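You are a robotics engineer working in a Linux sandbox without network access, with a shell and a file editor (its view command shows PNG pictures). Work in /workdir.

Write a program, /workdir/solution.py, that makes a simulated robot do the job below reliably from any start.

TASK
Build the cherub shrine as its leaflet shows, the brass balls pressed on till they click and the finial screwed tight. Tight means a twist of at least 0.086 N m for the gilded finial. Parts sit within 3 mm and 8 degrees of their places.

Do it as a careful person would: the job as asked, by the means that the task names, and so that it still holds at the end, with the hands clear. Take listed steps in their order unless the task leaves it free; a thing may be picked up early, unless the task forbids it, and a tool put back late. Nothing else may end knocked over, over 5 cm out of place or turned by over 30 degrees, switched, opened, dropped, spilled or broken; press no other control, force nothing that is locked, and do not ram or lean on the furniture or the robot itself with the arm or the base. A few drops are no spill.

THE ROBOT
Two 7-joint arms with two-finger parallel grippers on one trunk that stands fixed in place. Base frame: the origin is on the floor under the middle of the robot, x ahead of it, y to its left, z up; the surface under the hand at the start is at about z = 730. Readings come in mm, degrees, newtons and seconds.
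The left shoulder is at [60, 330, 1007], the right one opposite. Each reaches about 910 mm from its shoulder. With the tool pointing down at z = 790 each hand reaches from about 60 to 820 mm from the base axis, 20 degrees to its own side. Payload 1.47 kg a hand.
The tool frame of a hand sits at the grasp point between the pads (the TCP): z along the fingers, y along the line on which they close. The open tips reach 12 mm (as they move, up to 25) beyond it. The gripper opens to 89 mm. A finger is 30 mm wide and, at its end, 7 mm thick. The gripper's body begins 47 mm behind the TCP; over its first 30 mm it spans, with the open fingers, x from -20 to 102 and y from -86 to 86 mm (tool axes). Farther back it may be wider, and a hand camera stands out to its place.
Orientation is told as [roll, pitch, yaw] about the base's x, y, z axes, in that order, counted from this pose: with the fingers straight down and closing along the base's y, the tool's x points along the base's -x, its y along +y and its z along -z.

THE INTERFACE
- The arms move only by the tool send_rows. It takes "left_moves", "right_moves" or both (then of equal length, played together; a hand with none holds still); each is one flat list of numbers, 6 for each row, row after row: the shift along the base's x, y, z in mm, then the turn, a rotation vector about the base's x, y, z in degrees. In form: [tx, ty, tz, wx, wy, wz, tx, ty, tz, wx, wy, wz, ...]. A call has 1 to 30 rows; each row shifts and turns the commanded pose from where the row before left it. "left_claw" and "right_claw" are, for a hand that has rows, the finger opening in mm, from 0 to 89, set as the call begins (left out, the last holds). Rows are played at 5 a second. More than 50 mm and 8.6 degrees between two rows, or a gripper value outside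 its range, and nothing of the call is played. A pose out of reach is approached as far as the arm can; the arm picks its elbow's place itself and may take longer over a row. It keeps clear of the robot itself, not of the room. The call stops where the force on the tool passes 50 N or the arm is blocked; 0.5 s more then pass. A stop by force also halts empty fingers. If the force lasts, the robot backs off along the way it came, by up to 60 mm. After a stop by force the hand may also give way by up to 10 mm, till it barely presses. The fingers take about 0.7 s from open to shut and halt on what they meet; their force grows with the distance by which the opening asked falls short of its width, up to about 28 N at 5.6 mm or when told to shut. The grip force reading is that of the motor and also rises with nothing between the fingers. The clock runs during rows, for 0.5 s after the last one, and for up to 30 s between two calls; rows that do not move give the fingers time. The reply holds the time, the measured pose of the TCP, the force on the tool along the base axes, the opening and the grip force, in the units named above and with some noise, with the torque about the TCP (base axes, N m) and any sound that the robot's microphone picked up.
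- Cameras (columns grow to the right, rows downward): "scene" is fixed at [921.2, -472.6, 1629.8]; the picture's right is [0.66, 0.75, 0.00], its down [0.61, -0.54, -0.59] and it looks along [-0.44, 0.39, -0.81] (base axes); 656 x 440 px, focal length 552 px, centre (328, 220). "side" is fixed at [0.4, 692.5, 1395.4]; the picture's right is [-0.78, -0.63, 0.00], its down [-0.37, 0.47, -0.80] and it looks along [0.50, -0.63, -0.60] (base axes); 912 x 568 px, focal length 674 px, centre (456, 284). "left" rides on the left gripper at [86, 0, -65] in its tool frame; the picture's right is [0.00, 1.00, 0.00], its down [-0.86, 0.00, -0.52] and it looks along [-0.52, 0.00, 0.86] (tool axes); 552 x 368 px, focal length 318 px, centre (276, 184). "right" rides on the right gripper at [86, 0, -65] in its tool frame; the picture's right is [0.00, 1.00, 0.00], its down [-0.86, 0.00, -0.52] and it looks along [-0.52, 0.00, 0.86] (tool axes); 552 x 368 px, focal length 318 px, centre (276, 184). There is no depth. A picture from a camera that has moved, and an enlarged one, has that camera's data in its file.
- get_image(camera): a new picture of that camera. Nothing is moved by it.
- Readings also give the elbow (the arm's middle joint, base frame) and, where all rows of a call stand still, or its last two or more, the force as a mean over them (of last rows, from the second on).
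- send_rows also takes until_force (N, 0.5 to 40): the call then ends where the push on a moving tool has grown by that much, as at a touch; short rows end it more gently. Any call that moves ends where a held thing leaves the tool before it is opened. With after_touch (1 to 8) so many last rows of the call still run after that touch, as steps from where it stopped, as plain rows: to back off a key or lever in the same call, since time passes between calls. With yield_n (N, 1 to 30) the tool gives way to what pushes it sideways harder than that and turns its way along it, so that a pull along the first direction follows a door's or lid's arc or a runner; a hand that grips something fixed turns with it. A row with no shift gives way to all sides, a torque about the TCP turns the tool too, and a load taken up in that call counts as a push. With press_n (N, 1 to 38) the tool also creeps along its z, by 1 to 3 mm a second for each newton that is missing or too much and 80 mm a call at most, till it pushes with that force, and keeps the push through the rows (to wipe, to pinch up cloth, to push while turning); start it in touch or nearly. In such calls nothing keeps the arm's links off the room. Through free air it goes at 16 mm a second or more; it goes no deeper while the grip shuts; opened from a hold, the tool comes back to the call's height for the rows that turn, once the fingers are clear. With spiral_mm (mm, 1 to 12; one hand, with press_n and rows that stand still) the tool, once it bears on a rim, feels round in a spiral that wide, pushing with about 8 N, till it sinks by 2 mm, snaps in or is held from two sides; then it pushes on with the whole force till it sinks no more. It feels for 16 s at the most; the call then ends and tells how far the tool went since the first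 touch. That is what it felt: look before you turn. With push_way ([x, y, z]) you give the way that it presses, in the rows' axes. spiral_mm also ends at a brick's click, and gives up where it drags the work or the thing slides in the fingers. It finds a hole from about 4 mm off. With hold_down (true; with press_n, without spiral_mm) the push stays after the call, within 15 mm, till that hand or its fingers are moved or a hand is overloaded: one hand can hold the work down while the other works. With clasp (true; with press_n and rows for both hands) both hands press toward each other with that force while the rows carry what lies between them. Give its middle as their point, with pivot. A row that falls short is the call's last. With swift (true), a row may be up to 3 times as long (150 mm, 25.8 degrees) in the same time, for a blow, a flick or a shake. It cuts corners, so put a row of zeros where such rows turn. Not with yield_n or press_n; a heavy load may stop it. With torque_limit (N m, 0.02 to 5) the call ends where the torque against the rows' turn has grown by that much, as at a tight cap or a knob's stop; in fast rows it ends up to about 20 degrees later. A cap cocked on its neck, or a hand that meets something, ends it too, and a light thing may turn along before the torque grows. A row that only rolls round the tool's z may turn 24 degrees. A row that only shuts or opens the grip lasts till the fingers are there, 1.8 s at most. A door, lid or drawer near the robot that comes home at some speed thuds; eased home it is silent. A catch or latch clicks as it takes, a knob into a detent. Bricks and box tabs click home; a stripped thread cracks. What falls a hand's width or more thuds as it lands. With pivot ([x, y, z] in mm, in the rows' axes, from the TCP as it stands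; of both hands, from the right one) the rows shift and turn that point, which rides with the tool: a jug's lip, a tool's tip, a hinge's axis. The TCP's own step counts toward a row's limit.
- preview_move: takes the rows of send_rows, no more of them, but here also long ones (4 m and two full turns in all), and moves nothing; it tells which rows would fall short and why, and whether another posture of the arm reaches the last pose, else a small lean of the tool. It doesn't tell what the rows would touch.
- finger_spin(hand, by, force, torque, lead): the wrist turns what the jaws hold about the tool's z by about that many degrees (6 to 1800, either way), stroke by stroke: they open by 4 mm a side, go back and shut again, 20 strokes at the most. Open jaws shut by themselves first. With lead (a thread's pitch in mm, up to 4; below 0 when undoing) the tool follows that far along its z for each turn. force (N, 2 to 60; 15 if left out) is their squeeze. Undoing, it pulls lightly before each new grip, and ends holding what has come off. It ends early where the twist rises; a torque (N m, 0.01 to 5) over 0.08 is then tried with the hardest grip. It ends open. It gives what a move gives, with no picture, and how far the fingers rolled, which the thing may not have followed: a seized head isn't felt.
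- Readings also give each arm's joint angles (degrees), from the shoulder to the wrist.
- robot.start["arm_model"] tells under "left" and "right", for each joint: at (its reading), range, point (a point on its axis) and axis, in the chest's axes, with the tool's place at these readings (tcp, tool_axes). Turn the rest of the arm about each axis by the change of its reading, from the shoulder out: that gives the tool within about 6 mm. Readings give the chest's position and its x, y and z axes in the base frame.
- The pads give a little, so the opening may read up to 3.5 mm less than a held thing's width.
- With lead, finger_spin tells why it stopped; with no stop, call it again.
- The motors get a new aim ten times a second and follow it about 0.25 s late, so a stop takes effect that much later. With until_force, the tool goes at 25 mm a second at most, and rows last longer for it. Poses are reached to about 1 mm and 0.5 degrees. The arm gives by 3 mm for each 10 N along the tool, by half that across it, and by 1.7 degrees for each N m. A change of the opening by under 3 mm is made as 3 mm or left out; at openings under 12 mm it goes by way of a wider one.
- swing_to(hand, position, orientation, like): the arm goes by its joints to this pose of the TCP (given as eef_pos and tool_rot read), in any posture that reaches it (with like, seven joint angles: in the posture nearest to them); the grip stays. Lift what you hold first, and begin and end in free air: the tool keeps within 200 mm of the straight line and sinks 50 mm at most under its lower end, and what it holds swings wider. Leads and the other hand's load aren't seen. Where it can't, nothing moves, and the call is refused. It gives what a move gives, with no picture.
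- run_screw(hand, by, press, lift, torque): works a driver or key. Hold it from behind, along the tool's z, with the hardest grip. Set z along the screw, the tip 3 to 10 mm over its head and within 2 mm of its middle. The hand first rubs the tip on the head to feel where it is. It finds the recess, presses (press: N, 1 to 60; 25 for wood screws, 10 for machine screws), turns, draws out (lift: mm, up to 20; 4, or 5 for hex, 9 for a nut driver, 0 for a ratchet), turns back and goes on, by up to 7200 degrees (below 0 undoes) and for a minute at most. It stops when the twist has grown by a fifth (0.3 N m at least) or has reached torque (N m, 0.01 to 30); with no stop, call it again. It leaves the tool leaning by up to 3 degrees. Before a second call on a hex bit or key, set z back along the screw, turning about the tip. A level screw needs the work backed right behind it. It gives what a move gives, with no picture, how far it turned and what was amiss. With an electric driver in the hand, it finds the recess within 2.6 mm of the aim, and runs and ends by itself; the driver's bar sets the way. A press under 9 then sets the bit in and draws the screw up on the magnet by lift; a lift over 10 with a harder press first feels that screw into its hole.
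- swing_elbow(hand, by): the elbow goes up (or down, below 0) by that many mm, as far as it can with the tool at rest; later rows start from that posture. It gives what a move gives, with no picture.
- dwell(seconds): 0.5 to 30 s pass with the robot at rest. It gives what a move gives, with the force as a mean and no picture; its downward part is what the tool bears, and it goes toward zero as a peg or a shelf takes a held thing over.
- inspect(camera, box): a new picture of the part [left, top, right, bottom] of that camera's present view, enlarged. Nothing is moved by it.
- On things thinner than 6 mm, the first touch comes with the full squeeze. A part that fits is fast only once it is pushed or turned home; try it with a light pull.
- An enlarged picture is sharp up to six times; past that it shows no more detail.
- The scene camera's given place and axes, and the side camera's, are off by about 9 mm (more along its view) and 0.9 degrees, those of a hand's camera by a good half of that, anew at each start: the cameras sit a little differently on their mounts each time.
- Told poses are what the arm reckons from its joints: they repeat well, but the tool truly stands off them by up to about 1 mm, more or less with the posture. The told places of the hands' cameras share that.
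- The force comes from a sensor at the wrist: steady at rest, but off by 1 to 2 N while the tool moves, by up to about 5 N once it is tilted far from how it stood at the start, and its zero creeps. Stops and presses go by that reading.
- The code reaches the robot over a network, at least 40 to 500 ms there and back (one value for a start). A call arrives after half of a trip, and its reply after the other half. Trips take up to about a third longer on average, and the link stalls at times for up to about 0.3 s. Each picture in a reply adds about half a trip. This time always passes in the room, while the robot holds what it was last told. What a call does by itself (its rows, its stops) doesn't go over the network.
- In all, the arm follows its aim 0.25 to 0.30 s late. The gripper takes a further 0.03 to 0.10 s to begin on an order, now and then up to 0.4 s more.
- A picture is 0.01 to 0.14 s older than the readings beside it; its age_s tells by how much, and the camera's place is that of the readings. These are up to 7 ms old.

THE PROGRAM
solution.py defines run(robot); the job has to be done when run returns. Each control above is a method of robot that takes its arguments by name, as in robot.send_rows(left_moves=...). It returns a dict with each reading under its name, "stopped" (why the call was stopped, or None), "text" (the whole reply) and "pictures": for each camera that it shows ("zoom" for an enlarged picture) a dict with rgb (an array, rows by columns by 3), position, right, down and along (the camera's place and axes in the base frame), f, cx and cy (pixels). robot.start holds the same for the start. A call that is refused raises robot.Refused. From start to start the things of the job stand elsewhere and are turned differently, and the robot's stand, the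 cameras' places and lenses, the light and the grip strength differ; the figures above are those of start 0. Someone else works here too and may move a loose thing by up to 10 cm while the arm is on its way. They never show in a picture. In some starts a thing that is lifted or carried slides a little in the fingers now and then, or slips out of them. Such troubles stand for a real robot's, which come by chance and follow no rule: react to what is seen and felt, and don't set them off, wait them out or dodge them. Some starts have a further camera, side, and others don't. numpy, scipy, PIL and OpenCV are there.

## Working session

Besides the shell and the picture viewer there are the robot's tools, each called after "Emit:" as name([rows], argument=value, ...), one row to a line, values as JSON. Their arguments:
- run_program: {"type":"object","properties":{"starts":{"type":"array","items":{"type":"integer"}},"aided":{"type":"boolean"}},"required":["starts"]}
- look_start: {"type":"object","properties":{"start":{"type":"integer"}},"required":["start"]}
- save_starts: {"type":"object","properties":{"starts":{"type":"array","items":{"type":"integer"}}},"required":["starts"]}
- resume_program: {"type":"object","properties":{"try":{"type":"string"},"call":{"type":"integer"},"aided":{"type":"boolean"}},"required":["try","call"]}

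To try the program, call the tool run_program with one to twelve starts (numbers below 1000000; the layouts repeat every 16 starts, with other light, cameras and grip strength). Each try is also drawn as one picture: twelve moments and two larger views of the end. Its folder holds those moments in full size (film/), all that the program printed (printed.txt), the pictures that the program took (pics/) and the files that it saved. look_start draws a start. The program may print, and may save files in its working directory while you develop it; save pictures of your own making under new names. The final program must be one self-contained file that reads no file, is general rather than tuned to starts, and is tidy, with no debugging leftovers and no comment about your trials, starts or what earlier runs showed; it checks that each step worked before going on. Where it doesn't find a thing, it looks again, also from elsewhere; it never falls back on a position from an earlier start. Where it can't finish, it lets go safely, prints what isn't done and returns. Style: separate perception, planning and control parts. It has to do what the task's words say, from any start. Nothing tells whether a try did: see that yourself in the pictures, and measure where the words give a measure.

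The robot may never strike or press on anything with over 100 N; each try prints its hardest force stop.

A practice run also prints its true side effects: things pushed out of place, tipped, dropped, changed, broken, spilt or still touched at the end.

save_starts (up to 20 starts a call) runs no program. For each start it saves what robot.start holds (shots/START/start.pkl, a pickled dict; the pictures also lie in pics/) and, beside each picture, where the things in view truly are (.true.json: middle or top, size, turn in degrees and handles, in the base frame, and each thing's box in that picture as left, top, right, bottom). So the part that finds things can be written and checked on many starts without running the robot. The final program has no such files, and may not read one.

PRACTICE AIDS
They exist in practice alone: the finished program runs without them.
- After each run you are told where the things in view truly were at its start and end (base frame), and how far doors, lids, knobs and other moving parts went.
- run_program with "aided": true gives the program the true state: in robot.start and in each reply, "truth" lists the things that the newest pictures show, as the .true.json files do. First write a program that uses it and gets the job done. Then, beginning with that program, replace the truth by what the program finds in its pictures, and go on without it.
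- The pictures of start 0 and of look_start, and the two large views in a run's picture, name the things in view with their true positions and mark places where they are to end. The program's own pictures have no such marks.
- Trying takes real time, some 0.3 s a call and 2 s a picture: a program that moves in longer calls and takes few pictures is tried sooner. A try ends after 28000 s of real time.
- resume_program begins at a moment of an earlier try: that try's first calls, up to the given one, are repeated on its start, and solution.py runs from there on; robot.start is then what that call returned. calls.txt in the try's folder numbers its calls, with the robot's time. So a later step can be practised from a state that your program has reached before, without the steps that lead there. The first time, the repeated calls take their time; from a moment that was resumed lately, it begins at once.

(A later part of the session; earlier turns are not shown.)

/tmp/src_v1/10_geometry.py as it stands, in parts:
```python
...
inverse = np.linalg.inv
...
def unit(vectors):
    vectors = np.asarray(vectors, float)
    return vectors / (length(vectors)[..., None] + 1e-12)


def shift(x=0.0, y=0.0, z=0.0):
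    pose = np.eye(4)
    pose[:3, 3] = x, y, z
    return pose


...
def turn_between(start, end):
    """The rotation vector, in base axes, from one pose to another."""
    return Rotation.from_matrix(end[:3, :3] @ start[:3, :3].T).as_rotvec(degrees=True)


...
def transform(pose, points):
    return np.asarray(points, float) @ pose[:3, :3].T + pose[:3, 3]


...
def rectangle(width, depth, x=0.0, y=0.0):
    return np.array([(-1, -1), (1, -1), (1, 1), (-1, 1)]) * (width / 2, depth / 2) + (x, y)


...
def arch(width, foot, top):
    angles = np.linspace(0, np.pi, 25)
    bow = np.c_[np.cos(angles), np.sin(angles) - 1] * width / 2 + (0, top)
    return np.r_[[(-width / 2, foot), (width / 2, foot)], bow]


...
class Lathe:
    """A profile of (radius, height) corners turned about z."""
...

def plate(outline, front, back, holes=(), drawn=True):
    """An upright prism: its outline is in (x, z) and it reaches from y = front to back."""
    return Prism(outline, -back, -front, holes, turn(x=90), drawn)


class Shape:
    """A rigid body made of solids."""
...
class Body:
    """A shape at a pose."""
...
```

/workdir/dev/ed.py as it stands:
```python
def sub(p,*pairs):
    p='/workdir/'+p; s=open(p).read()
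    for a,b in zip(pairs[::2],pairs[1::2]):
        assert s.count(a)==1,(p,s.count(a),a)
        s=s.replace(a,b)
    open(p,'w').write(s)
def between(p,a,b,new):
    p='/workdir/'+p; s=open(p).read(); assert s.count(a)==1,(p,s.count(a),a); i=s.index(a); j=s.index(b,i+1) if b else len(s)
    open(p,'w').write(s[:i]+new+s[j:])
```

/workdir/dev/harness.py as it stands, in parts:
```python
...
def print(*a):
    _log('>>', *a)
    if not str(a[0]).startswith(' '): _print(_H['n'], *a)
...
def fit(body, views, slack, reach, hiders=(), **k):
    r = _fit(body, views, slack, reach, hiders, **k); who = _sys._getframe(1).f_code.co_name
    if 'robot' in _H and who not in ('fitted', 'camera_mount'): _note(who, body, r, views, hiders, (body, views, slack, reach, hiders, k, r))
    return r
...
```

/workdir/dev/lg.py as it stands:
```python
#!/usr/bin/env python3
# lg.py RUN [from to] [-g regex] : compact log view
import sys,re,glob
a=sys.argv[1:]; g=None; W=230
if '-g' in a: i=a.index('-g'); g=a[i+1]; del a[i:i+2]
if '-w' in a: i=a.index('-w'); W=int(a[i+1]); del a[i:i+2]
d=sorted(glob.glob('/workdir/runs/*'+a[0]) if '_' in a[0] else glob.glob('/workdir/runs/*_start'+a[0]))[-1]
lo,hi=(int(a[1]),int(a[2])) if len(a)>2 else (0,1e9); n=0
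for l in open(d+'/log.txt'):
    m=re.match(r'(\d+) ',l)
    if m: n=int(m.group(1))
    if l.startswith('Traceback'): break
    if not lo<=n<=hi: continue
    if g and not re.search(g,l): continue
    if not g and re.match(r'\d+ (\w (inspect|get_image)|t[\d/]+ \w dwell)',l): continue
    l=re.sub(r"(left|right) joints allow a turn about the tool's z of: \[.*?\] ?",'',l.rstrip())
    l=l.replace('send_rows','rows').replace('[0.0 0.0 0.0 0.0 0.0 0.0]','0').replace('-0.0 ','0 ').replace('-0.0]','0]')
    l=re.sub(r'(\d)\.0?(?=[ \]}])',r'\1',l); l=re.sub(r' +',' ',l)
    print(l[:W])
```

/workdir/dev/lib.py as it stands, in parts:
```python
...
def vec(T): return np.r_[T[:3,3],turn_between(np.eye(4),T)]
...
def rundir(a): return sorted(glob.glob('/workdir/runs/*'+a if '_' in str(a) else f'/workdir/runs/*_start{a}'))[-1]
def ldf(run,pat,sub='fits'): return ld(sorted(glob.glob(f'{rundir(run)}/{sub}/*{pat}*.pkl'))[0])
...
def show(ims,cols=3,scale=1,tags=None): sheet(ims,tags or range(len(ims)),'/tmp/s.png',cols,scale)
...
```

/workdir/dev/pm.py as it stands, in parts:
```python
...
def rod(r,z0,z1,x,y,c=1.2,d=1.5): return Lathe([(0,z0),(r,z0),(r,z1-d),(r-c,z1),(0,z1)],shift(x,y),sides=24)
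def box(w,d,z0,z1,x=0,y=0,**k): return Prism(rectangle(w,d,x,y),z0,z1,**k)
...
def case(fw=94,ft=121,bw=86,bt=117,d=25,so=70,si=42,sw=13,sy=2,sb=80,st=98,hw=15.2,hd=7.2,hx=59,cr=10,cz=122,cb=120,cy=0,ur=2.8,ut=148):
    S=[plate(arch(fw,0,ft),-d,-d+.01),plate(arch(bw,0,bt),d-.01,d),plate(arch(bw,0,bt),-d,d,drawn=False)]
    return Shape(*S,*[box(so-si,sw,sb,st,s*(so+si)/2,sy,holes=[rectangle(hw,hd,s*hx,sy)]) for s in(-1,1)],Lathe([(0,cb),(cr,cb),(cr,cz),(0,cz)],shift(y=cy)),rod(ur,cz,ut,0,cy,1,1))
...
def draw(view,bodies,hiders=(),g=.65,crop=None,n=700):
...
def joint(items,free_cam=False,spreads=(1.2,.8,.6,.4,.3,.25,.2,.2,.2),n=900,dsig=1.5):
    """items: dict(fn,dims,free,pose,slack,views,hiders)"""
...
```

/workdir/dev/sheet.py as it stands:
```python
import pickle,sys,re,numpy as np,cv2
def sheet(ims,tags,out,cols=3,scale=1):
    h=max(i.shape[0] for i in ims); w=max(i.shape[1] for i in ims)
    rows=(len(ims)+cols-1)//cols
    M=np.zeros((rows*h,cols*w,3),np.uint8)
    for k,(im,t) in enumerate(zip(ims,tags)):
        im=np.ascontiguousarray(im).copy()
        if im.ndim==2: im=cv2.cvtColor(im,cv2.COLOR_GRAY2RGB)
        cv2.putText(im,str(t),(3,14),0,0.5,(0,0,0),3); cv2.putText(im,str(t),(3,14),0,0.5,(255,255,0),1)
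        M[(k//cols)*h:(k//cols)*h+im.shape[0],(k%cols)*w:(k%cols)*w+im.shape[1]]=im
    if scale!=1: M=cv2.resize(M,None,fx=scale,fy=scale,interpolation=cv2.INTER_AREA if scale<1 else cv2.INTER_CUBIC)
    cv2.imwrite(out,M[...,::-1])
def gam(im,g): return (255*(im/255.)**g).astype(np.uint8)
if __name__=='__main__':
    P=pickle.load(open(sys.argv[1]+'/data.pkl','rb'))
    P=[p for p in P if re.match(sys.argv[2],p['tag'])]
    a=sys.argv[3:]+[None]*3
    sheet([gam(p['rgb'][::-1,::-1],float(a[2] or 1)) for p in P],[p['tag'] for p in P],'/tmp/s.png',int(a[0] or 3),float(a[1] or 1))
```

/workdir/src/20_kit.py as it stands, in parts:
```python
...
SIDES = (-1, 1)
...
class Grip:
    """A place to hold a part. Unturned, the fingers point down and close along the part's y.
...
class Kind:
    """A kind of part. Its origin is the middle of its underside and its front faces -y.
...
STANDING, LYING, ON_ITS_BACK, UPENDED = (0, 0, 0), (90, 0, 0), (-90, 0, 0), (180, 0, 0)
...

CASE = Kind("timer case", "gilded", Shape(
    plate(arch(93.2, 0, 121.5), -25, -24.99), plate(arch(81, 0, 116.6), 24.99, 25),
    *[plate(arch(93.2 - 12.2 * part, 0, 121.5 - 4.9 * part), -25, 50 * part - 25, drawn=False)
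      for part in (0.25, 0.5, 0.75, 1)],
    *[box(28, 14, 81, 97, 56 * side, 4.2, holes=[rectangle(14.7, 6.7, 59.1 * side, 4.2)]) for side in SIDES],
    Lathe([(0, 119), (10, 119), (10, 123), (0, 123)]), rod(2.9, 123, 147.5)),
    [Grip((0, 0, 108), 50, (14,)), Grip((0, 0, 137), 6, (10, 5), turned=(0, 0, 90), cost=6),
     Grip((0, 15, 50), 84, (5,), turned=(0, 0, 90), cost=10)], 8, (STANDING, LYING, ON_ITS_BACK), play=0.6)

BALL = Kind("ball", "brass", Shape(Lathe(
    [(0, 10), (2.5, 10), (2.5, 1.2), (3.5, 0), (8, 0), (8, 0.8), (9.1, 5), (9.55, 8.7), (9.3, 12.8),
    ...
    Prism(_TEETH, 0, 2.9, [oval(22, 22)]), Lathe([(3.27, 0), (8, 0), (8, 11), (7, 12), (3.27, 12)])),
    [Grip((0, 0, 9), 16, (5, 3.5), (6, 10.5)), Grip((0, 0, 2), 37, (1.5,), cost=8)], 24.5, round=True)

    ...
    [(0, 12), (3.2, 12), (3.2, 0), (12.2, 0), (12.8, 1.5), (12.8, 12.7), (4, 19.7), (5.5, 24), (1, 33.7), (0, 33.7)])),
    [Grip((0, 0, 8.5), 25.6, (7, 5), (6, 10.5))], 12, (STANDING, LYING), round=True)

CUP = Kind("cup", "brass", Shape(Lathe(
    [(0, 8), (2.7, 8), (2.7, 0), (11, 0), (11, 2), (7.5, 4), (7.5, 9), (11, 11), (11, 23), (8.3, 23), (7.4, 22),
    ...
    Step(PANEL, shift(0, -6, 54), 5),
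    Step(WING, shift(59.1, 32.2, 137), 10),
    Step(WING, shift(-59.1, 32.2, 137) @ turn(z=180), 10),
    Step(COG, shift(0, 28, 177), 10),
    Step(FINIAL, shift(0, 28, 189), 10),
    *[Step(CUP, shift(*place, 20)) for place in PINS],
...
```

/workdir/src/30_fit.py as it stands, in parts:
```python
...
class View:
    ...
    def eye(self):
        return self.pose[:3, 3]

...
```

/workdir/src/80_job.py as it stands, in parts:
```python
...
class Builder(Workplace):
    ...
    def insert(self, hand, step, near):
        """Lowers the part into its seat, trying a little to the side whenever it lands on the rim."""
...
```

View /tmp/s.png

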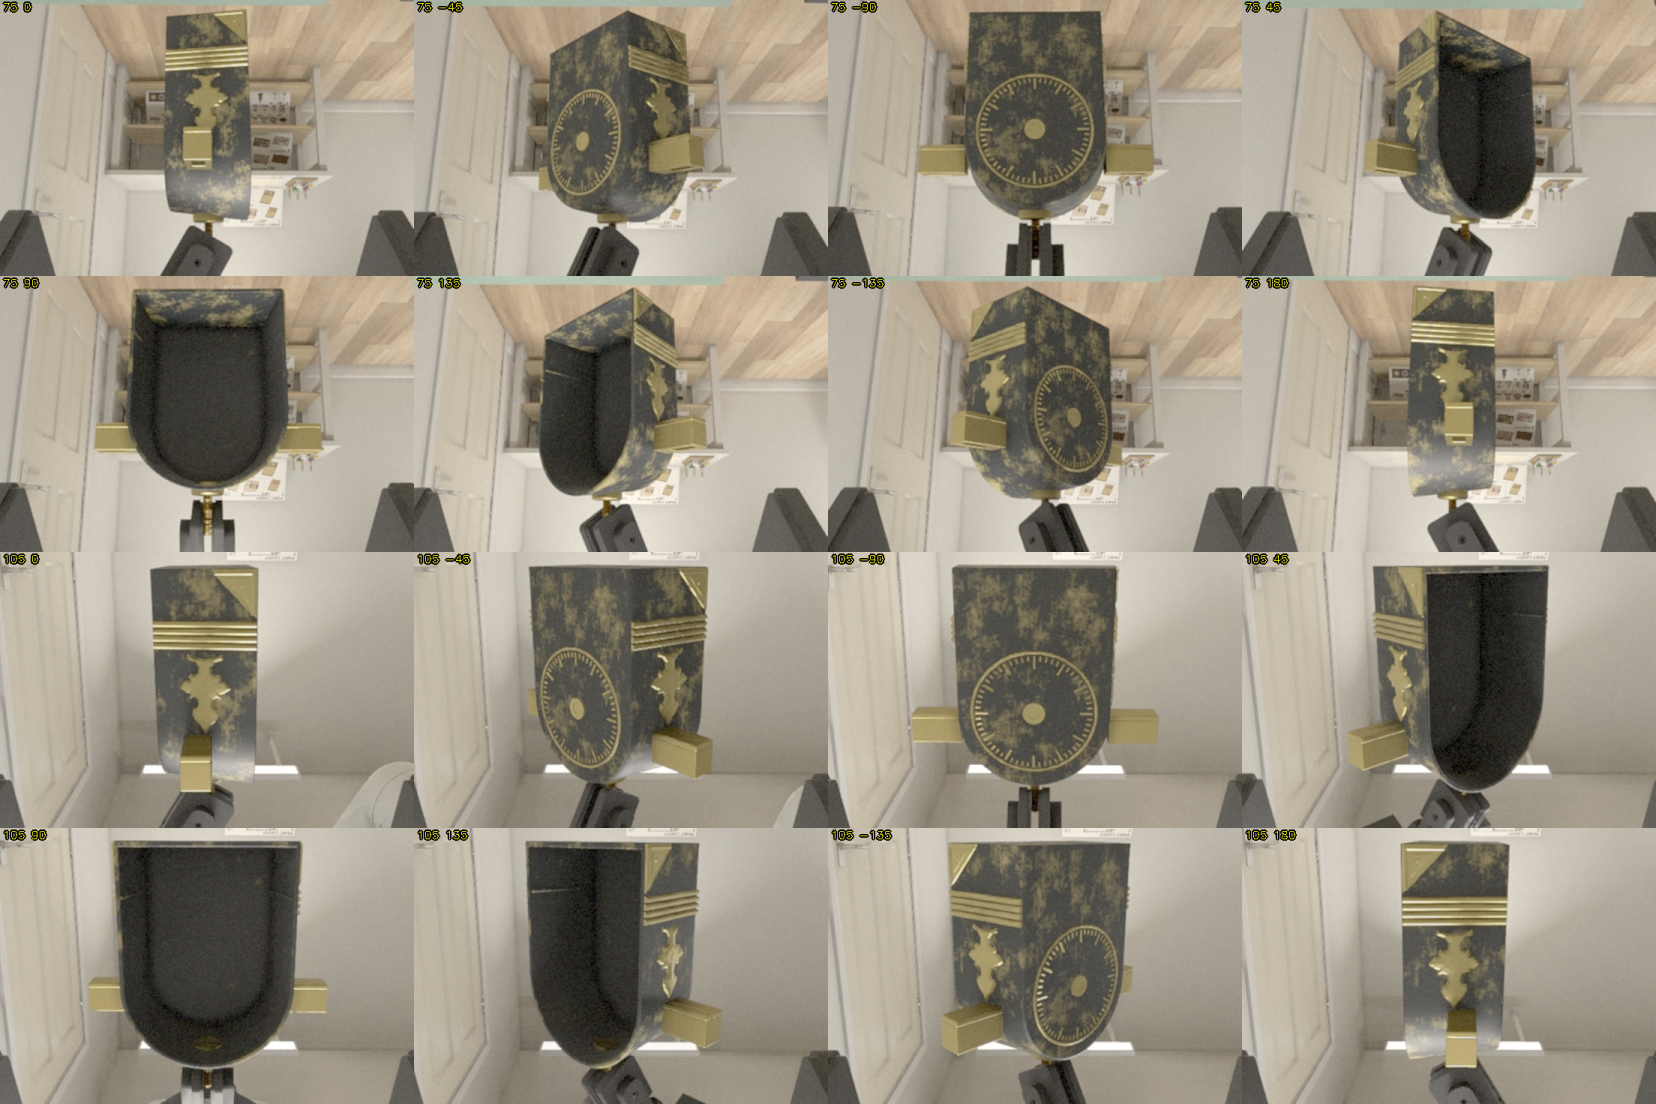

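```bash
cd /workdir/dev; cat pm.py | head -60
```

```text
"""parametric models + joint fit of dims, poses and camera mounts"""
from lib import *
from base import rpy
def rod(r,z0,z1,x,y,c=1.2,d=1.5): return Lathe([(0,z0),(r,z0),(r,z1-d),(r-c,z1),(0,z1)],shift(x,y),sides=24)
def box(w,d,z0,z1,x=0,y=0,**k): return Prism(rectangle(w,d,x,y),z0,z1,**k)
def plinth(bw=190,bd=140,bh=10,gw=185,gd=135,gh=12,w=180,d=130,h=20,rx=68,ry=50,rf=-10,rr=2.4,rt=70,px=66,py=-50,pr=2,pt=27,sw=37.4,sd=9.4,sy=-52):
    return Shape(box(bw,bd,0,bh),box(gw,gd,bh,gh),box(w,d,gh,h,holes=[rectangle(sw,sd,0,sy)]),*[rod(rr,h,rt,s*rx,y) for s in(-1,1) for y in(ry,rf)],*[rod(pr,h,pt,s*px,py,.8,1) for s in(-1,1)])
def deck(w=164,d=84,h=12,fl=4,rw=97,rd=52,ry=8,sw=95.4,sd=10.4,sy=-26,hr=3.2,hx=70,hy=30,li=72,lo=80,lw=14,ls=24,lt=30,lm=28.3):
    H=[oval(2*hr,2*hr,a*hx,b*hy) for a in(-1,1) for b in(-1,1)]
    L=[(-lw,h),(lw,h),(lw,ls),(lw/2,lm),(0,lt),(-lw/2,lm),(-lw,ls)]
    return Shape(box(w,d,0,h,holes=[rectangle(rw,rd,0,ry),rectangle(sw,sd,0,sy)]+H),box(110,76,0,fl,drawn=False),*[Prism(L,li,lo,pose=turn(z=a)@turn(x=90)) for a in(90,-90)])
def case(fw=94,ft=121,bw=86,bt=117,d=25,so=70,si=42,sw=13,sy=2,sb=80,st=98,hw=15.2,hd=7.2,hx=59,cr=10,cz=122,cb=120,cy=0,ur=2.8,ut=148):
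    S=[plate(arch(fw,0,ft),-d,-d+.01),plate(arch(bw,0,bt),d-.01,d),plate(arch(bw,0,bt),-d,d,drawn=False)]
    return Shape(*S,*[box(so-si,sw,sb,st,s*(so+si)/2,sy,holes=[rectangle(hw,hd,s*hx,sy)]) for s in(-1,1)],Lathe([(0,cb),(cr,cb),(cr,cz),(0,cz)],shift(y=cy)),rod(ur,cz,ut,0,cy,1,1))
def leg(r=10.5,e=4,n=8.6,nz=6,b1=9.9,b=10.4,h=30,hr=2.9,c=.4):
    half=[(hr,0),(r-c,0),(r,1),(r,e),(n,nz),(b1,10.5)]
    return Shape(Lathe(half+[(b,h/2)]+[(a,h-z) for a,z in half[::-1]]))
def finial(r=12.8,c=.6,h=12,n=3.8,nz=19,b=5.3,bz=23,t=.8,tz=33.3,hr=3.2):
    return Shape(Lathe([(0,12),(hr,12),(hr,0),(r-c,0),(r,1.5),(r,h),(n,nz),(b,bz),(t,tz),(0,tz)]))
def cup(r=11,fr=11,fz=1.7,s=6,sz=5,s2=7,s2z=9,bz=11,h=23,ch=8.3,br=7.4,fl=13):
    return Shape(Lathe([(0,7.5),(2.4,7.5),(2.4,0),(fr,0),(fr,fz),(s,sz),(s2,s2z),(r,bz),(r,h),(ch,h),(br,h-1),(br,fl),(0,fl)]))
def ball(c=7.5,cz=2,r1=9,z1=5.5,r2=9.8,z2=9,r3=9.8,z3=13,r4=8,z4=17.5,r5=4.5,z5=20.3,h=21.2):
    return Shape(Lathe([(0,10),(2.5,10),(2.5,0),(c,0),(c,cz),(r1,z1),(r2,z2),(r3,z3),(r4,z4),(r5,z5),(0,h)]))
def candle(r=7,z1=40.5,r2=5,z2=43.5,z3=45,h=49):
    return Shape(Lathe([(0,0),(r,0),(r,z1),(r2,z2),(.5,z3),(.5,h),(0,h)]))
def cog(r=16,ri=10.5,t=3,hr=7.7,h=12,b=3.3,c=.7):
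    return Shape(Lathe([(ri,0),(r,0),(r,t),(ri,t)]),Lathe([(b,0),(hr,0),(hr,h-c),(hr-c,h),(b,h)]))
def medal(w=56,h=32,cz=28,t=2.5,tw=36,td=8,th=13,gw=52,gh=29,iw=47.5,ih=26,gt=3.2):
    return Shape(plate(oval(w,h,0,cz,40),-t,t),box(tw,td,0,th),plate(oval(gw,gh,0,cz,40),-gt,-t,holes=[oval(iw,ih,0,cz,40)]))
def panel(w=94,h=131,f=-1.7,b=1.7,fw=94,fd=9,fh=8):
    return Shape(plate(arch(w,fh,h),f,b),box(fw,fd,0,fh),plate(oval(80,70,0,50),-10,0,drawn=False))
W0=np.array([(-32,14.2),(-19,13.6),(-9.5,16.2),(-4.2,13.7),(-.5,20.3),(7.5,21.3),(8.8,27.5),(18,30.7),(18.2,37.3),(27.7,43.8),(25.8,49.8),(35,64.2),(15.5,61.5),(-4.7,57.5),(-19.5,48.7),(-29.2,33.3)])
W0=(W0-(-26.1,.35))@turn(z=3)[:2,:2].T
def wing(t=2.5,tw=14,td=6,th=14,**k):
    return Shape(plate([(k.get('x%d'%i,x),k.get('z%d'%i,z)) for i,(x,z) in enumerate(W0)],-t,t),box(tw,td,0,th))
def stand(w=50,d=20,h=8,hw=37,hd=9): return Shape(box(w,d,0,h,holes=[rectangle(hw,hd)]))
def oldfingers(gap=88.7,inner=1.3,outer=6,w=15,tip=0,c=3.5,bw=7.5,bo=12,bt=8,ln=38):
    z=np.sqrt(55**2-((gap-18)/2)**2)-30+tip; a=np.linspace(0,np.pi/2,5)
    cor=np.c_[w-c+c*np.cos(a),z-c+c*np.sin(a)]
    O=np.r_[[(-w,z-ln),(w,z-ln)],cor,cor[::-1]*(-1,1)]; g=gap/2
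    a=np.linspace(0,np.pi,9); Bk=np.r_[[(-bw,z-ln-8),(bw,z-ln-8)],np.c_[bw*np.cos(a),z-bt-bw+bw*np.sin(a)]]
    return Shape(*[s for y in(1,-1) for s in(plate(O,*sorted((y*(g+inner),y*(g+outer)))),plate(Bk,*sorted((y*(g+outer),y*(g+bo)))))])
import inspect
def defaults(fn):
    d={k:v.default for k,v in inspect.signature(fn).parameters.items() if v.default is not inspect._empty}
    if fn is wing:
        for i,(x,z) in enumerate(W0): d['x%d'%i]=x; d['z%d'%i]=z
    return d
def view_of(p,doubt=.3):
    v=View(p,told(p),doubt=doubt); v.pose=p['T'].copy(); v.tag=p['tag']; v.cam=p['cam']; return v
def draw(view,bodies,hiders=(),g=.65,crop=None,n=700):
    im=gam(view.rgb,g); k=1; o=np.zeros(2)
    if crop:
        uv=view.project(np.concatenate([b.corners for b in bodies])); lo,hi=np.maximum(uv.min(0),0),np.minimum(uv.max(0),im.shape[1::-1]); c=(lo+hi)/2
        k=min(crop[0]/(hi-lo+16)[0],crop[1]/(hi-lo+16)[1]); o=np.array(crop)/2-k*c
        im=cv2.warpAffine(im,np.c_[k*np.eye(2),o],crop,flags=cv2.INTER_CUBIC)
    for b in bodies:
        t=Trace(b,view,[x for x in list(bodies)+list(hiders) if x is not b],n); t.search(b.pose,.25); s=t.support(b.pose)
        for u,q in zip(view.project(t.origins)*k+o,s):
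            u=np.round(u).astype(int)
```

```bash
cd /workdir/dev; sed -n 60,130p pm.py
```

```text
            u=np.round(u).astype(int)
            if 0<=u[0]<im.shape[1] and 0<=u[1]<im.shape[0]: im[u[1],u[0]]=(0,60,255) if q>.4 else (255,0,0)
    return im[::-1,::-1]
def joint(items,free_cam=False,spreads=(1.2,.8,.6,.4,.3,.25,.2,.2,.2),n=900,dsig=1.5):
    """items: dict(fn,dims,free,pose,slack,views,hiders)"""
    views=list({id(v):v for it in items for v in it['views']}.values()); drift={id(v):np.zeros(3) for v in views}; cams=sorted({v.cam for v in views})
    idx={};sig=[];N=0
    def add(k,s):
        nonlocal N; idx[k]=np.arange(N,N+len(s)); N+=len(s); sig.extend(s)
    for i,it in enumerate(items):
        it['dims']={**defaults(it['fn']),**it.get('dims',{})}
        it['free']=it.get('free',[k for k in it['dims'] if k not in it.get('fix','').split()])
        add(('p',i),it['slack']); add(('d',i),[dsig]*len(it['free']))
    for v in views: add(id(v),[v.doubt]*3)
    for c in cams: add(c,[3,3,3,.5,.5,.5] if free_cam else [1e-5]*6)
    prior=1/np.maximum(sig,1e-4)**2; x=np.zeros(N)
    for sp in spreads:
        H=np.diag(prior); g=-prior*x
        for it in items: it['body']=Body(it['fn'](**it['dims']),it['pose'])
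        for i,it in enumerate(items):
            b=it['body']; E=b.shape.edges
            D=[(it['fn'](**{**it['dims'],k:it['dims'][k]+.01}).edges-E)[:,:2]/.01 for k in it['free']]; sup=[]
            for v in it['views']:
                t=Trace(b,v,[items[j]['body'] for j in it.get('hiders',[])],n); T=shift(*drift[id(v)])@b.pose
                if not len(t.points): continue
                t.search(T,sp); m,w=t.misses(T); sup.append(t.support(T).mean())
                e=E[:,1]-E[:,0]; u=np.clip(((t.points@e.T)-(E[:,0]*e).sum(1))/((e*e).sum(1)+1e-12),0,1)
                k=length(t.points[:,None]-E[:,0]-u[...,None]*e).argmin(1); u=u[np.arange(len(k)),k][:,None]
                sl=t.sides@b.pose[:3,:3]
                Jd=np.array([((d[k,0]*(1-u)+d[k,1]*u)*sl).sum(1) for d in D]).reshape(len(D),len(k)).T
                J=np.c_[t.sides,np.radians(np.cross(t.origins-b.pose[:3,3],t.sides)),Jd,t.sides,-t.sides@v.pose[:3,:3],-np.radians(np.cross(t.origins-v.eye,t.sides))@v.pose[:3,:3]]
                own=np.r_[idx['p',i],idx['d',i],idx[id(v)],idx[v.cam]]; W=J.T*w/(4*t.spread**2)
                H[np.ix_(own,own)]+=W@J; g[own]+=W@m
            it['sup']=np.array(sup)
        dx=np.linalg.solve(H,g); x+=dx
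        for i,it in enumerate(items):
            d=dx[idx['p',i]]; it['pose']=shift(*d[:3])@turned(it['pose'],d[3:])
            for k,d in zip(it['free'],dx[idx['d',i]]): it['dims'][k]+=d
        for v in views: drift[id(v)]+=dx[idx[id(v)]]; d=dx[idx[v.cam]]; v.pose=v.pose@shift(*d[:3])@turn(*d[3:])
    sd=np.sqrt(np.diag(inverse(H)))
    for i,it in enumerate(items):
        it['body']=Body(it['fn'](**it['dims']),it['pose'])
        print(it['fn'].__name__,it['pose'][:3,3],'yaw %.2f tilt %.2f'%(yaw_of(it['pose']),angle_between(it['pose'][:3,2],UP)),'sup %.2f'%it['sup'].mean(),' '.join('%s=%.2f%s'%(k,it['dims'][k],'?' if s>.4 else '') for k,s in zip(it['free'],sd[idx['d',i]])))
    print('drift rms',np.std(list(drift.values()),axis=0))
    for v in views: v.pose=shift(*-drift[id(v)])@v.pose
    return {c:x[idx[c]] for c in cams}
NOM=shift(86,0,-65)@turn(y=-31.1)@turn(z=90)
def tool_of(p):
    T=told(p)@inverse(NOM); T[:3,3]=p['read'][p['cam']+'_eef_pos']; return T
def view2(p,corr,doubt=.3):
    v=View(p,told(p),doubt=doubt); v.tool=tool_of(p); v.pose=v.tool@NOM@corr; v.tag=p['tag']; v.cam=p['cam']; v.gap=p['read'][p['cam']+'_finger_gap']; return v
def vec(T): return np.r_[T[:3,3],turn_between(np.eye(4),T)]
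def mat(x): return shift(*x[:3])@turn(*x[3:])
def tipz(gap): return np.sqrt(55**2-((gap-18)/2)**2)-30
def rounded(w,lo,hi,c):
    a=np.linspace(0,np.pi/2,4); cor=np.c_[w-c+c*np.cos(a),hi-c+c*np.sin(a)]
    return np.r_[[(-w,lo),(w,lo)],cor,cor[::-1]*(-1,1)]
def finger(inner=0,mid=2,outer=7.4,w=15,tip=0,c=3.5,pw=14,pt=-1,pc=3,pl=-36,bw=8.3,bo=14,bt=-7,ln=-38,bc=6):
    "one finger, origin at nominal tip on inner face, +y outward"
    return Shape(plate(rounded(pw,pl,pt,pc),inner,mid),plate(rounded(w,ln,tip,c),mid,outer),plate(rounded(bw,ln-8,bt,bc),outer,bo))
def finger_pose(gap,side): return np.diag([1,side,1,1.])@np.diag([side,1,1,1.])@shift(0,gap/2,tipz(gap))
def finger_views(p,corr):
    out=[]
    for side in(1,-1):
        v=View(p,told(p),doubt=.03); v.pose=inverse(finger_pose(p['read'][p['cam']+'_finger_gap'],side))@NOM@corr; v.tag=p['tag']; v.cam=p['cam']; out.append(v)
    return out
def plinth2(bw=189.7,b0=.5,bh=11.2,go=188,gi=184.7,g0=11.6,gh=12.6,w=181.4,h=19.7,rr=2.35,rt=70,pr=2.2,pt=26.8,sw=37.7,sd=9.6,sy=-51.7):
    return Shape(box(bw,bw-50,b0,bh),box(go,go-50,g0,gh,holes=[rectangle(gi,gi-50)]),box(w,w-50,h-.01,h,holes=[rectangle(sw,sd,0,sy)]),box(w,w-50,11,h-.02,drawn=False),*[rod(rr,20,rt,s*70,y,1,1.2) for s in(-1,1) for y in(50,-10)],*[rod(pr,20,pt,s*66,-48,1,1.2) for s in(-1,1)])
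```

```bash
cd /workdir/dev; cat > /tmp/x.py <<'E'
from pm import *
import pm
D=ld('/workdir/runs/019_start10/case.pkl')
class Loft:
    "edges only"
    def __init__(s,a,b):
        s.pose=np.eye(4); s.drawn=True
        a2=np.roll(a,-1,0); b2=np.roll(b,-1,0); w=unit(np.cross(b-a,a2-a)); 
        c=a.mean(0)
        if ((a-c)*w).sum()<0: w=-w
        Y=np.array([0,1.,0])+0*a
        s.edges=np.concatenate([np.stack([a,a2,w,-Y],1),np.stack([b,b2,w,Y],1),np.stack([a,b,w,np.roll(w,1,0)],1)])
        s.n=np.r_[w,[-Y[0],Y[0]]]; s.o=(s.n*np.r_[a,[a[0],b[0]]]).sum(1)
    def distance(s,p): return (p@s.n.T-s.o).max(1)
def at(o,y): return np.c_[o[:,0],np.full(len(o),y),o[:,1]]
def case3(fw=93.2,ft=121.5,fb=0,bw=81,bt=116.6,bb=0,f=-25,b=25,so=70,sw=14,sy=4.2,sb=81,st=97,hw=14.7,hd=6.7,hx=59.1,cr=10,cz=123,cb=119,cy=0,ur=2.9):
    return Shape(Loft(at(arch(fw,fb,ft),f),at(arch(bw,bb,bt),b)),*[box(so-40,sw,sb,st,s*(so+40)/2,sy,holes=[rectangle(hw,hd,s*hx,sy)]) for s in(-1,1)],Lathe([(0,cb),(cr,cb),(cr,cz),(0,cz)],shift(y=cy)),pm.rod(ur,cz,147.5,0,cy,1,1))
V=[]
sh=case3()
for pitch in (75,105):
    G=[d for d in D if d[0]==pitch]; offs=[]
    for p,y,t,v,w in G:
        r=fit(Body(sh,t.pose),[v],[3,.5,3,1,1,1],3,count=600); offs.append(transform(r.pose,sh.middle)-t.middle); print(p,y,'%.2f'%r.support,offs[-1],turn_between(t.pose,r.pose))
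        for u in (v,w):
            u.pose=inverse(r.pose)@u.pose; u.hiders=[]; u.cam=f'{p}_{y}'; u.doubt=.05; V.append(u)
it=dict(fn=case3,pose=np.eye(4),slack=[1e-3]*6,views=V,fix='fb so cy')
joint([it],free_cam=True,spreads=(2,1.5,1.2,.8,.6,.4,.3,.25,.2,.2,.2),dsig=3)
show([draw(v,[it['body']],g=.55,n=1500) for v in V[::2]][:12],3,1)
dump((V,it['dims']),'/tmp/case_views.pkl')
E
python3 - < /tmp/x.py
```

```text
75 0 0.50 [ 0.13 -0.31 -1.18] [ 0.66 -0.4  -0.11]
75 -45 0.42 [-0.07 -0.81 -0.85] [-0.52 -0.25  0.36]
75 -90 0.51 [-0.18 -2.05 -0.49] [ 1.23  0.31 -0.29]
75 45 0.48 [ 0.01  0.2  -0.7 ] [-0.68 -0.08 -1.41]
75 90 0.54 [-0.53  0.32 -0.74] [-1.28  0.38  0.09]
75 135 0.44 [-0.89  0.02 -0.7 ] [0.26 0.43 0.97]
75 -135 0.43 [-0.57 -1.15 -0.75] [-0.33  0.57 -0.9 ]
75 180 0.47 [-1.21 -0.67 -0.56] [ 0.73  0.87 -0.06]
105 0 0.58 [ 1.02  0.51 -1.33] [ 0.11 -0.49 -0.29]
105 -45 0.46 [ 0.7  -0.91 -1.71] [ 0.28 -0.11  0.3 ]
105 -90 0.56 [ 0.08 -2.06 -1.82] [1.04 0.32 0.08]
105 45 0.61 [ 0.51 -0.52 -1.85] [ 1.07 -0.23 -1.6 ]
105 90 0.60 [-0.29  1.06 -0.37] [-2.52  0.32 -0.33]
105 135 0.58 [-0.68 -0.31 -1.48] [0.94 0.68 1.03]
105 -135 0.54 [-0.75 -1.08 -1.5 ] [ 0.03  0.48 -0.53]
105 180 0.51 [-1.42 -0.47 -1.58] [0.51 0.87 0.04]
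case3 [-0.  0. -0.] yaw -0.00 tilt 0.00 sup 0.66 fw=93.48 ft=123.06 bw=80.88 bt=117.15 bb=0.02 f=-24.94 b=24.68 sw=14.04 sy=3.84 sb=81.28 st=97.31 hw=18.25 hd=14.28 hx=60.62 cr=9.72 cz=124.57 cb=119.10 ur=2.32
drift rms [0.01 0.02 0.03]
```

View /tmp/s.png

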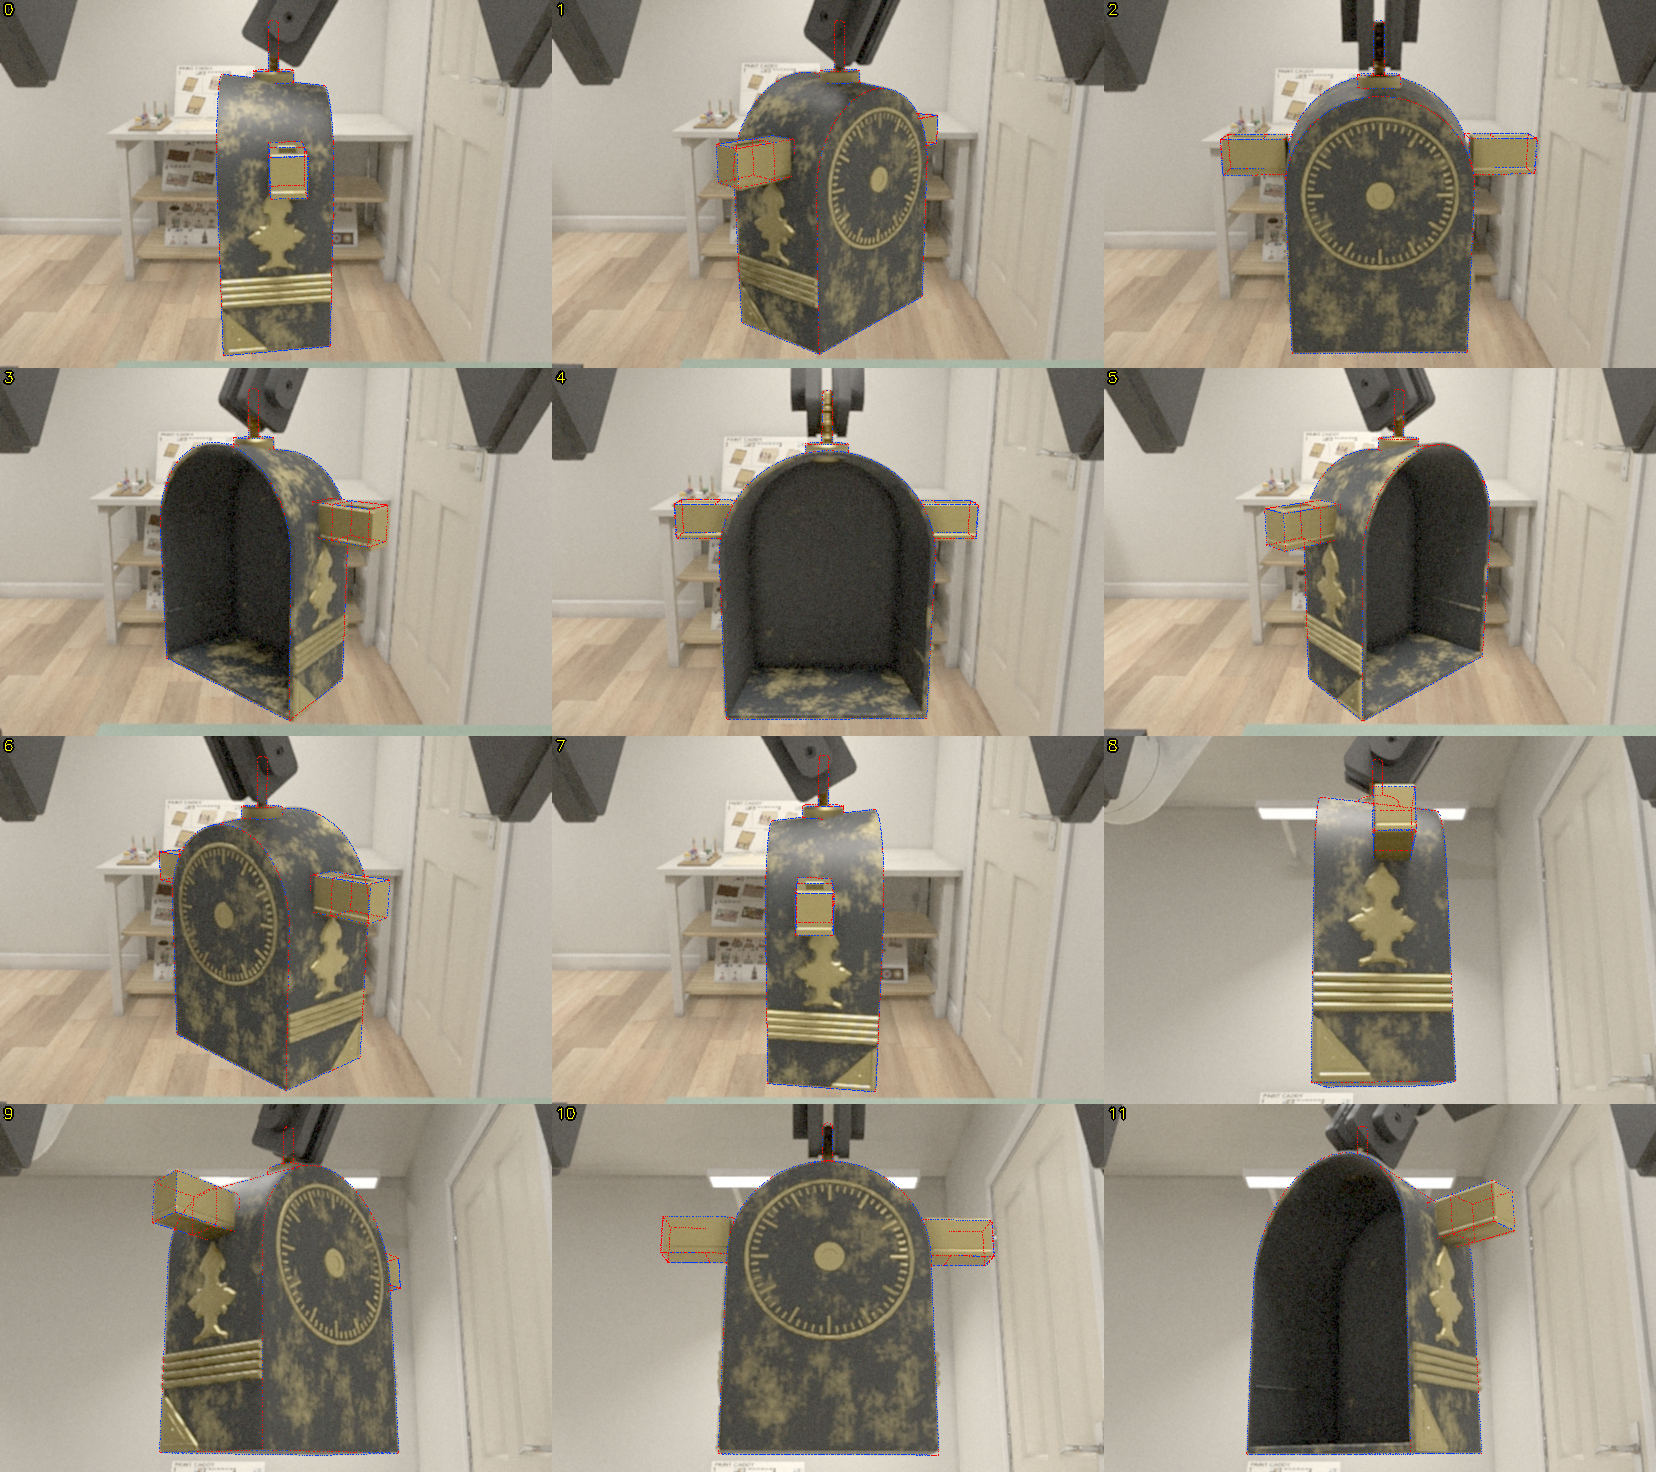

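```bash
cd /workdir/dev; cat > /tmp/x.py <<'E'
from ed import *
sub('src/10_geometry.py','''def plate(outline, front''','''class Taper:
    """The convex solid between two like outlines in (x, z), one at y = front and one at y = back."""

    def __init__(self, front_outline, back_outline, front, back):
        self.pose, self.into, self.drawn = np.eye(4), np.eye(4), True
        near, far = np.insert(front_outline, 1, front, axis=1), np.insert(back_outline, 1, back, axis=1)
        walls = unit(np.cross(far - near, np.roll(near, -1, 0) - near))
        backward = 0 * walls + (0, 1, 0)
        self.edges = np.concatenate([np.stack([near, np.roll(near, -1, 0), walls, -backward], 1),
                                     np.stack([far, np.roll(far, -1, 0), walls, backward], 1),
                                     np.stack([near, far, walls, np.roll(walls, 1, 0)], 1)])
        self._normals = np.r_[walls, [(0, -1, 0), (0, 1, 0)]]
        self._offsets = np.r_[(walls * near).sum(1), -front, back]

    def distance(self, points):
        return (transform(self.into, points) @ self._normals.T - self._offsets).max(1)


def plate(outline, front''')
between('src/20_kit.py','CASE = Kind','BALL = Kind','''CASE = Kind("timer case", "gilded", Shape(
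    Taper(arch(93.8, 0, 123.7), arch(81.3, 0, 117.7), -25, 25),
    *[box(30, 14, 82, 98, 55 * side, 4, holes=[rectangle(14.7, 6.7, 59.1 * side, 4)]) for side in SIDES],
    Lathe([(0, 119), (9.8, 119), (9.8, 125), (0, 125)]), rod(2.8, 125, 148)),
    [Grip((0, 0, 108), 50, (14,)), Grip((0, 0, 138), 6, (10, 5), turned=(0, 0, 90), cost=6)]
    + [Grip((66 * side, 4, 90), 16, (7,), turned=(90 * face, 0, 0), cost=10) for side in SIDES for face in SIDES],
    8, (STANDING, LYING, ON_ITS_BACK), play=0.6)

''')
sub('src/20_kit.py','shift(59.1, 32.2, 137)','shift(59.1, 32, 138)','shift(-59.1, 32.2, 137)','shift(-59.1, 32, 138)','shift(0, 28, 177)','shift(0, 28, 179)','shift(0, 28, 189)','shift(0, 28, 191)',
 'cost=8)], 24.5, round','cost=8)], 23, round','(6, 10.5))], 12, (STANDING, LYING), round=True)\n\nCUP','(6, 10.5))], 11, (STANDING, LYING), round=True)\n\nCUP')
E
python3 - < /tmp/x.py; cd ..
for r in 010_start1 010_start8 010_start0 018_start4; do echo $r; python3 dev/lg.py $r -g 'peck (timer|cherub|wing|cog|finial|cup|candle|med)' -w 100; done
```

```text
010_start1
>> peck timer case 0 [ 0.54 -0.2 -9.86 0.06 -0.1 0.36]
>> peck timer case 1 [ 0.34 0.3 -9.76 0.06 -0.2 0.36]
>> peck timer case 0 [-0.45 0.21 -1.06 0.04 -0.12 -0.32]
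>> peck cherub panel 0 [-0.36 0.41 -8.45 -0.03 0.11 0.15]
>> peck cherub panel 1 [ 0.54 -0.49 0.35 -0.03 0.11 0.15]
>> peck wing 0 [-0.43 -0.03 -1.25 0.04 0.04 0.02]
>> peck wing 0 [-0.49 -0.16 -0.83 0.09 -0.1 -0.19]
>> peck cog 0 [-0.55 0.07 -2.31 -0.17 0.25 -0.1 ]
>> peck finial 0 [ 0.55 0.51 -8.41 -0.16 0.03 0.21]
>> peck cup 0 [ 0.09 -0.14 -0.9 0.24 -0.12 -0.06]
>> peck cup 0 [-0.33 0.06 -0.75 -0.26 -0.36 -0.07]
>> peck candle 0 [-0.56 -0.13 0.22 0.07 -0.41 -0.1 ]
>> peck candle 0 [-0.42 0.63 0.14 -0.01 -0.12 -0 ]
>> peck medallion 0 [ 0.35 -0.03 0.09 -0.42 0.34 0.13]
010_start8
>> peck timer case 0 [-0.57 -0.2 -0.6 0.17 -0.01 -0.17]
>> peck cherub panel 0 [-0.24 -0.04 -0.06 -0 -0.13 0.06]
>> peck wing 0 [ -0.45 -0.56 -14.4 0.2 -0.29 0.22]
>> peck wing 1 [-0.55 0.54 -0.6 -0 -0.09 0.02]
>> peck wing 0 [-0.46 -0.28 -0.63 0.26 0.15 0.29]
>> peck cog 0 [-0.18 0.18 -1.65 -0.26 -0.11 0.29]
010_start0
018_start4
>> peck timer case 0 [-0.51 0.01 -9.39 0.16 0.04 0.05]
>> peck timer case 1 [ 0.29 0.21 -0.99 0.06 0.02 0.05]
>> peck cherub panel 0 [ 0.25 0.12 -7.06 -0.17 -0.06 0.1 ]
>> peck cherub panel 1 [ 0.75 0.12 -0.16 0.16 -0.19 -0.2 ]
>> peck wing 0 [-0.27 -0.53 -1.04 0.05 -0.17 0.04]
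>> peck wing 0 [ 0.19 0.15 -15.15 -0.04 0.05 -0.06]
>> peck wing 1 [-1.21 0.15 -1.25 -0.04 0.05 -0.06]
>> peck cog 0 [-0.31 0.44 -2.13 -0.07 0.3 -0.17]
```

```bash
cd /workdir/dev; cat > /tmp/x.py <<'E'
from lib import *
ims=[]
for run,pats in (('018_start10',['0329_086','0333_090','0354_094','0358_098']),('010_start1',None),('018_start4',None)):
    pats=pats or [os.path.basename(f)[:8] for f in sorted(glob.glob(rundir(run)+'/fits/*fit_held_case.pkl'))][0:3:2]
    held=None
    for p in pats:
        body,views,slack,reach,hiders,k,r=ldf(run,p)
        held=held or body
        gap=5.7 if run=='018_start10' else 50
        s=list(slack); 
        if reach>.5: s[2]=1
        n=fit(held,views,s,reach,hiders,**k); held=held.at(n.pose)
        print(run,p,'%.2f -> %.2f'%(r.support,n.support),vec(inverse(r.pose)@n.pose))
        ims.append(ovl(views[0],held,[],(600,400)))
show(ims,3)
E
python3 - < /tmp/x.py
```

```text
018_start10 0329_086 0.55 -> 0.52 [-0.08 -0.14 -0.38 -0.11  0.07  0.01]
018_start10 0333_090 0.59 -> 0.57 [-0.32  0.01 -0.33  0.01  0.26 -0.01]
018_start10 0354_094 0.51 -> 0.48 [-0.22 -0.07 -0.45 -0.11  0.19  0.06]
018_start10 0358_098 0.60 -> 0.60 [-0.    0.02 -0.41 -0.02  0.15 -0.03]
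010_start1 0319_095 0.54 -> 0.51 [ 0.23 -0.09 -0.45 -0.11 -0.12 -0.06]
010_start1 0323_099 0.62 -> 0.55 [ 0.18 -0.07 -0.51 -0.04 -0.08 -0.17]
018_start4 0358_090 0.55 -> 0.46 [ 0.92  0.51 -0.64  0.25 -0.51  0.09]
018_start4 0362_094 0.64 -> 0.52 [ 0.97  0.55 -0.71  0.41 -0.55  0.3 ]
```

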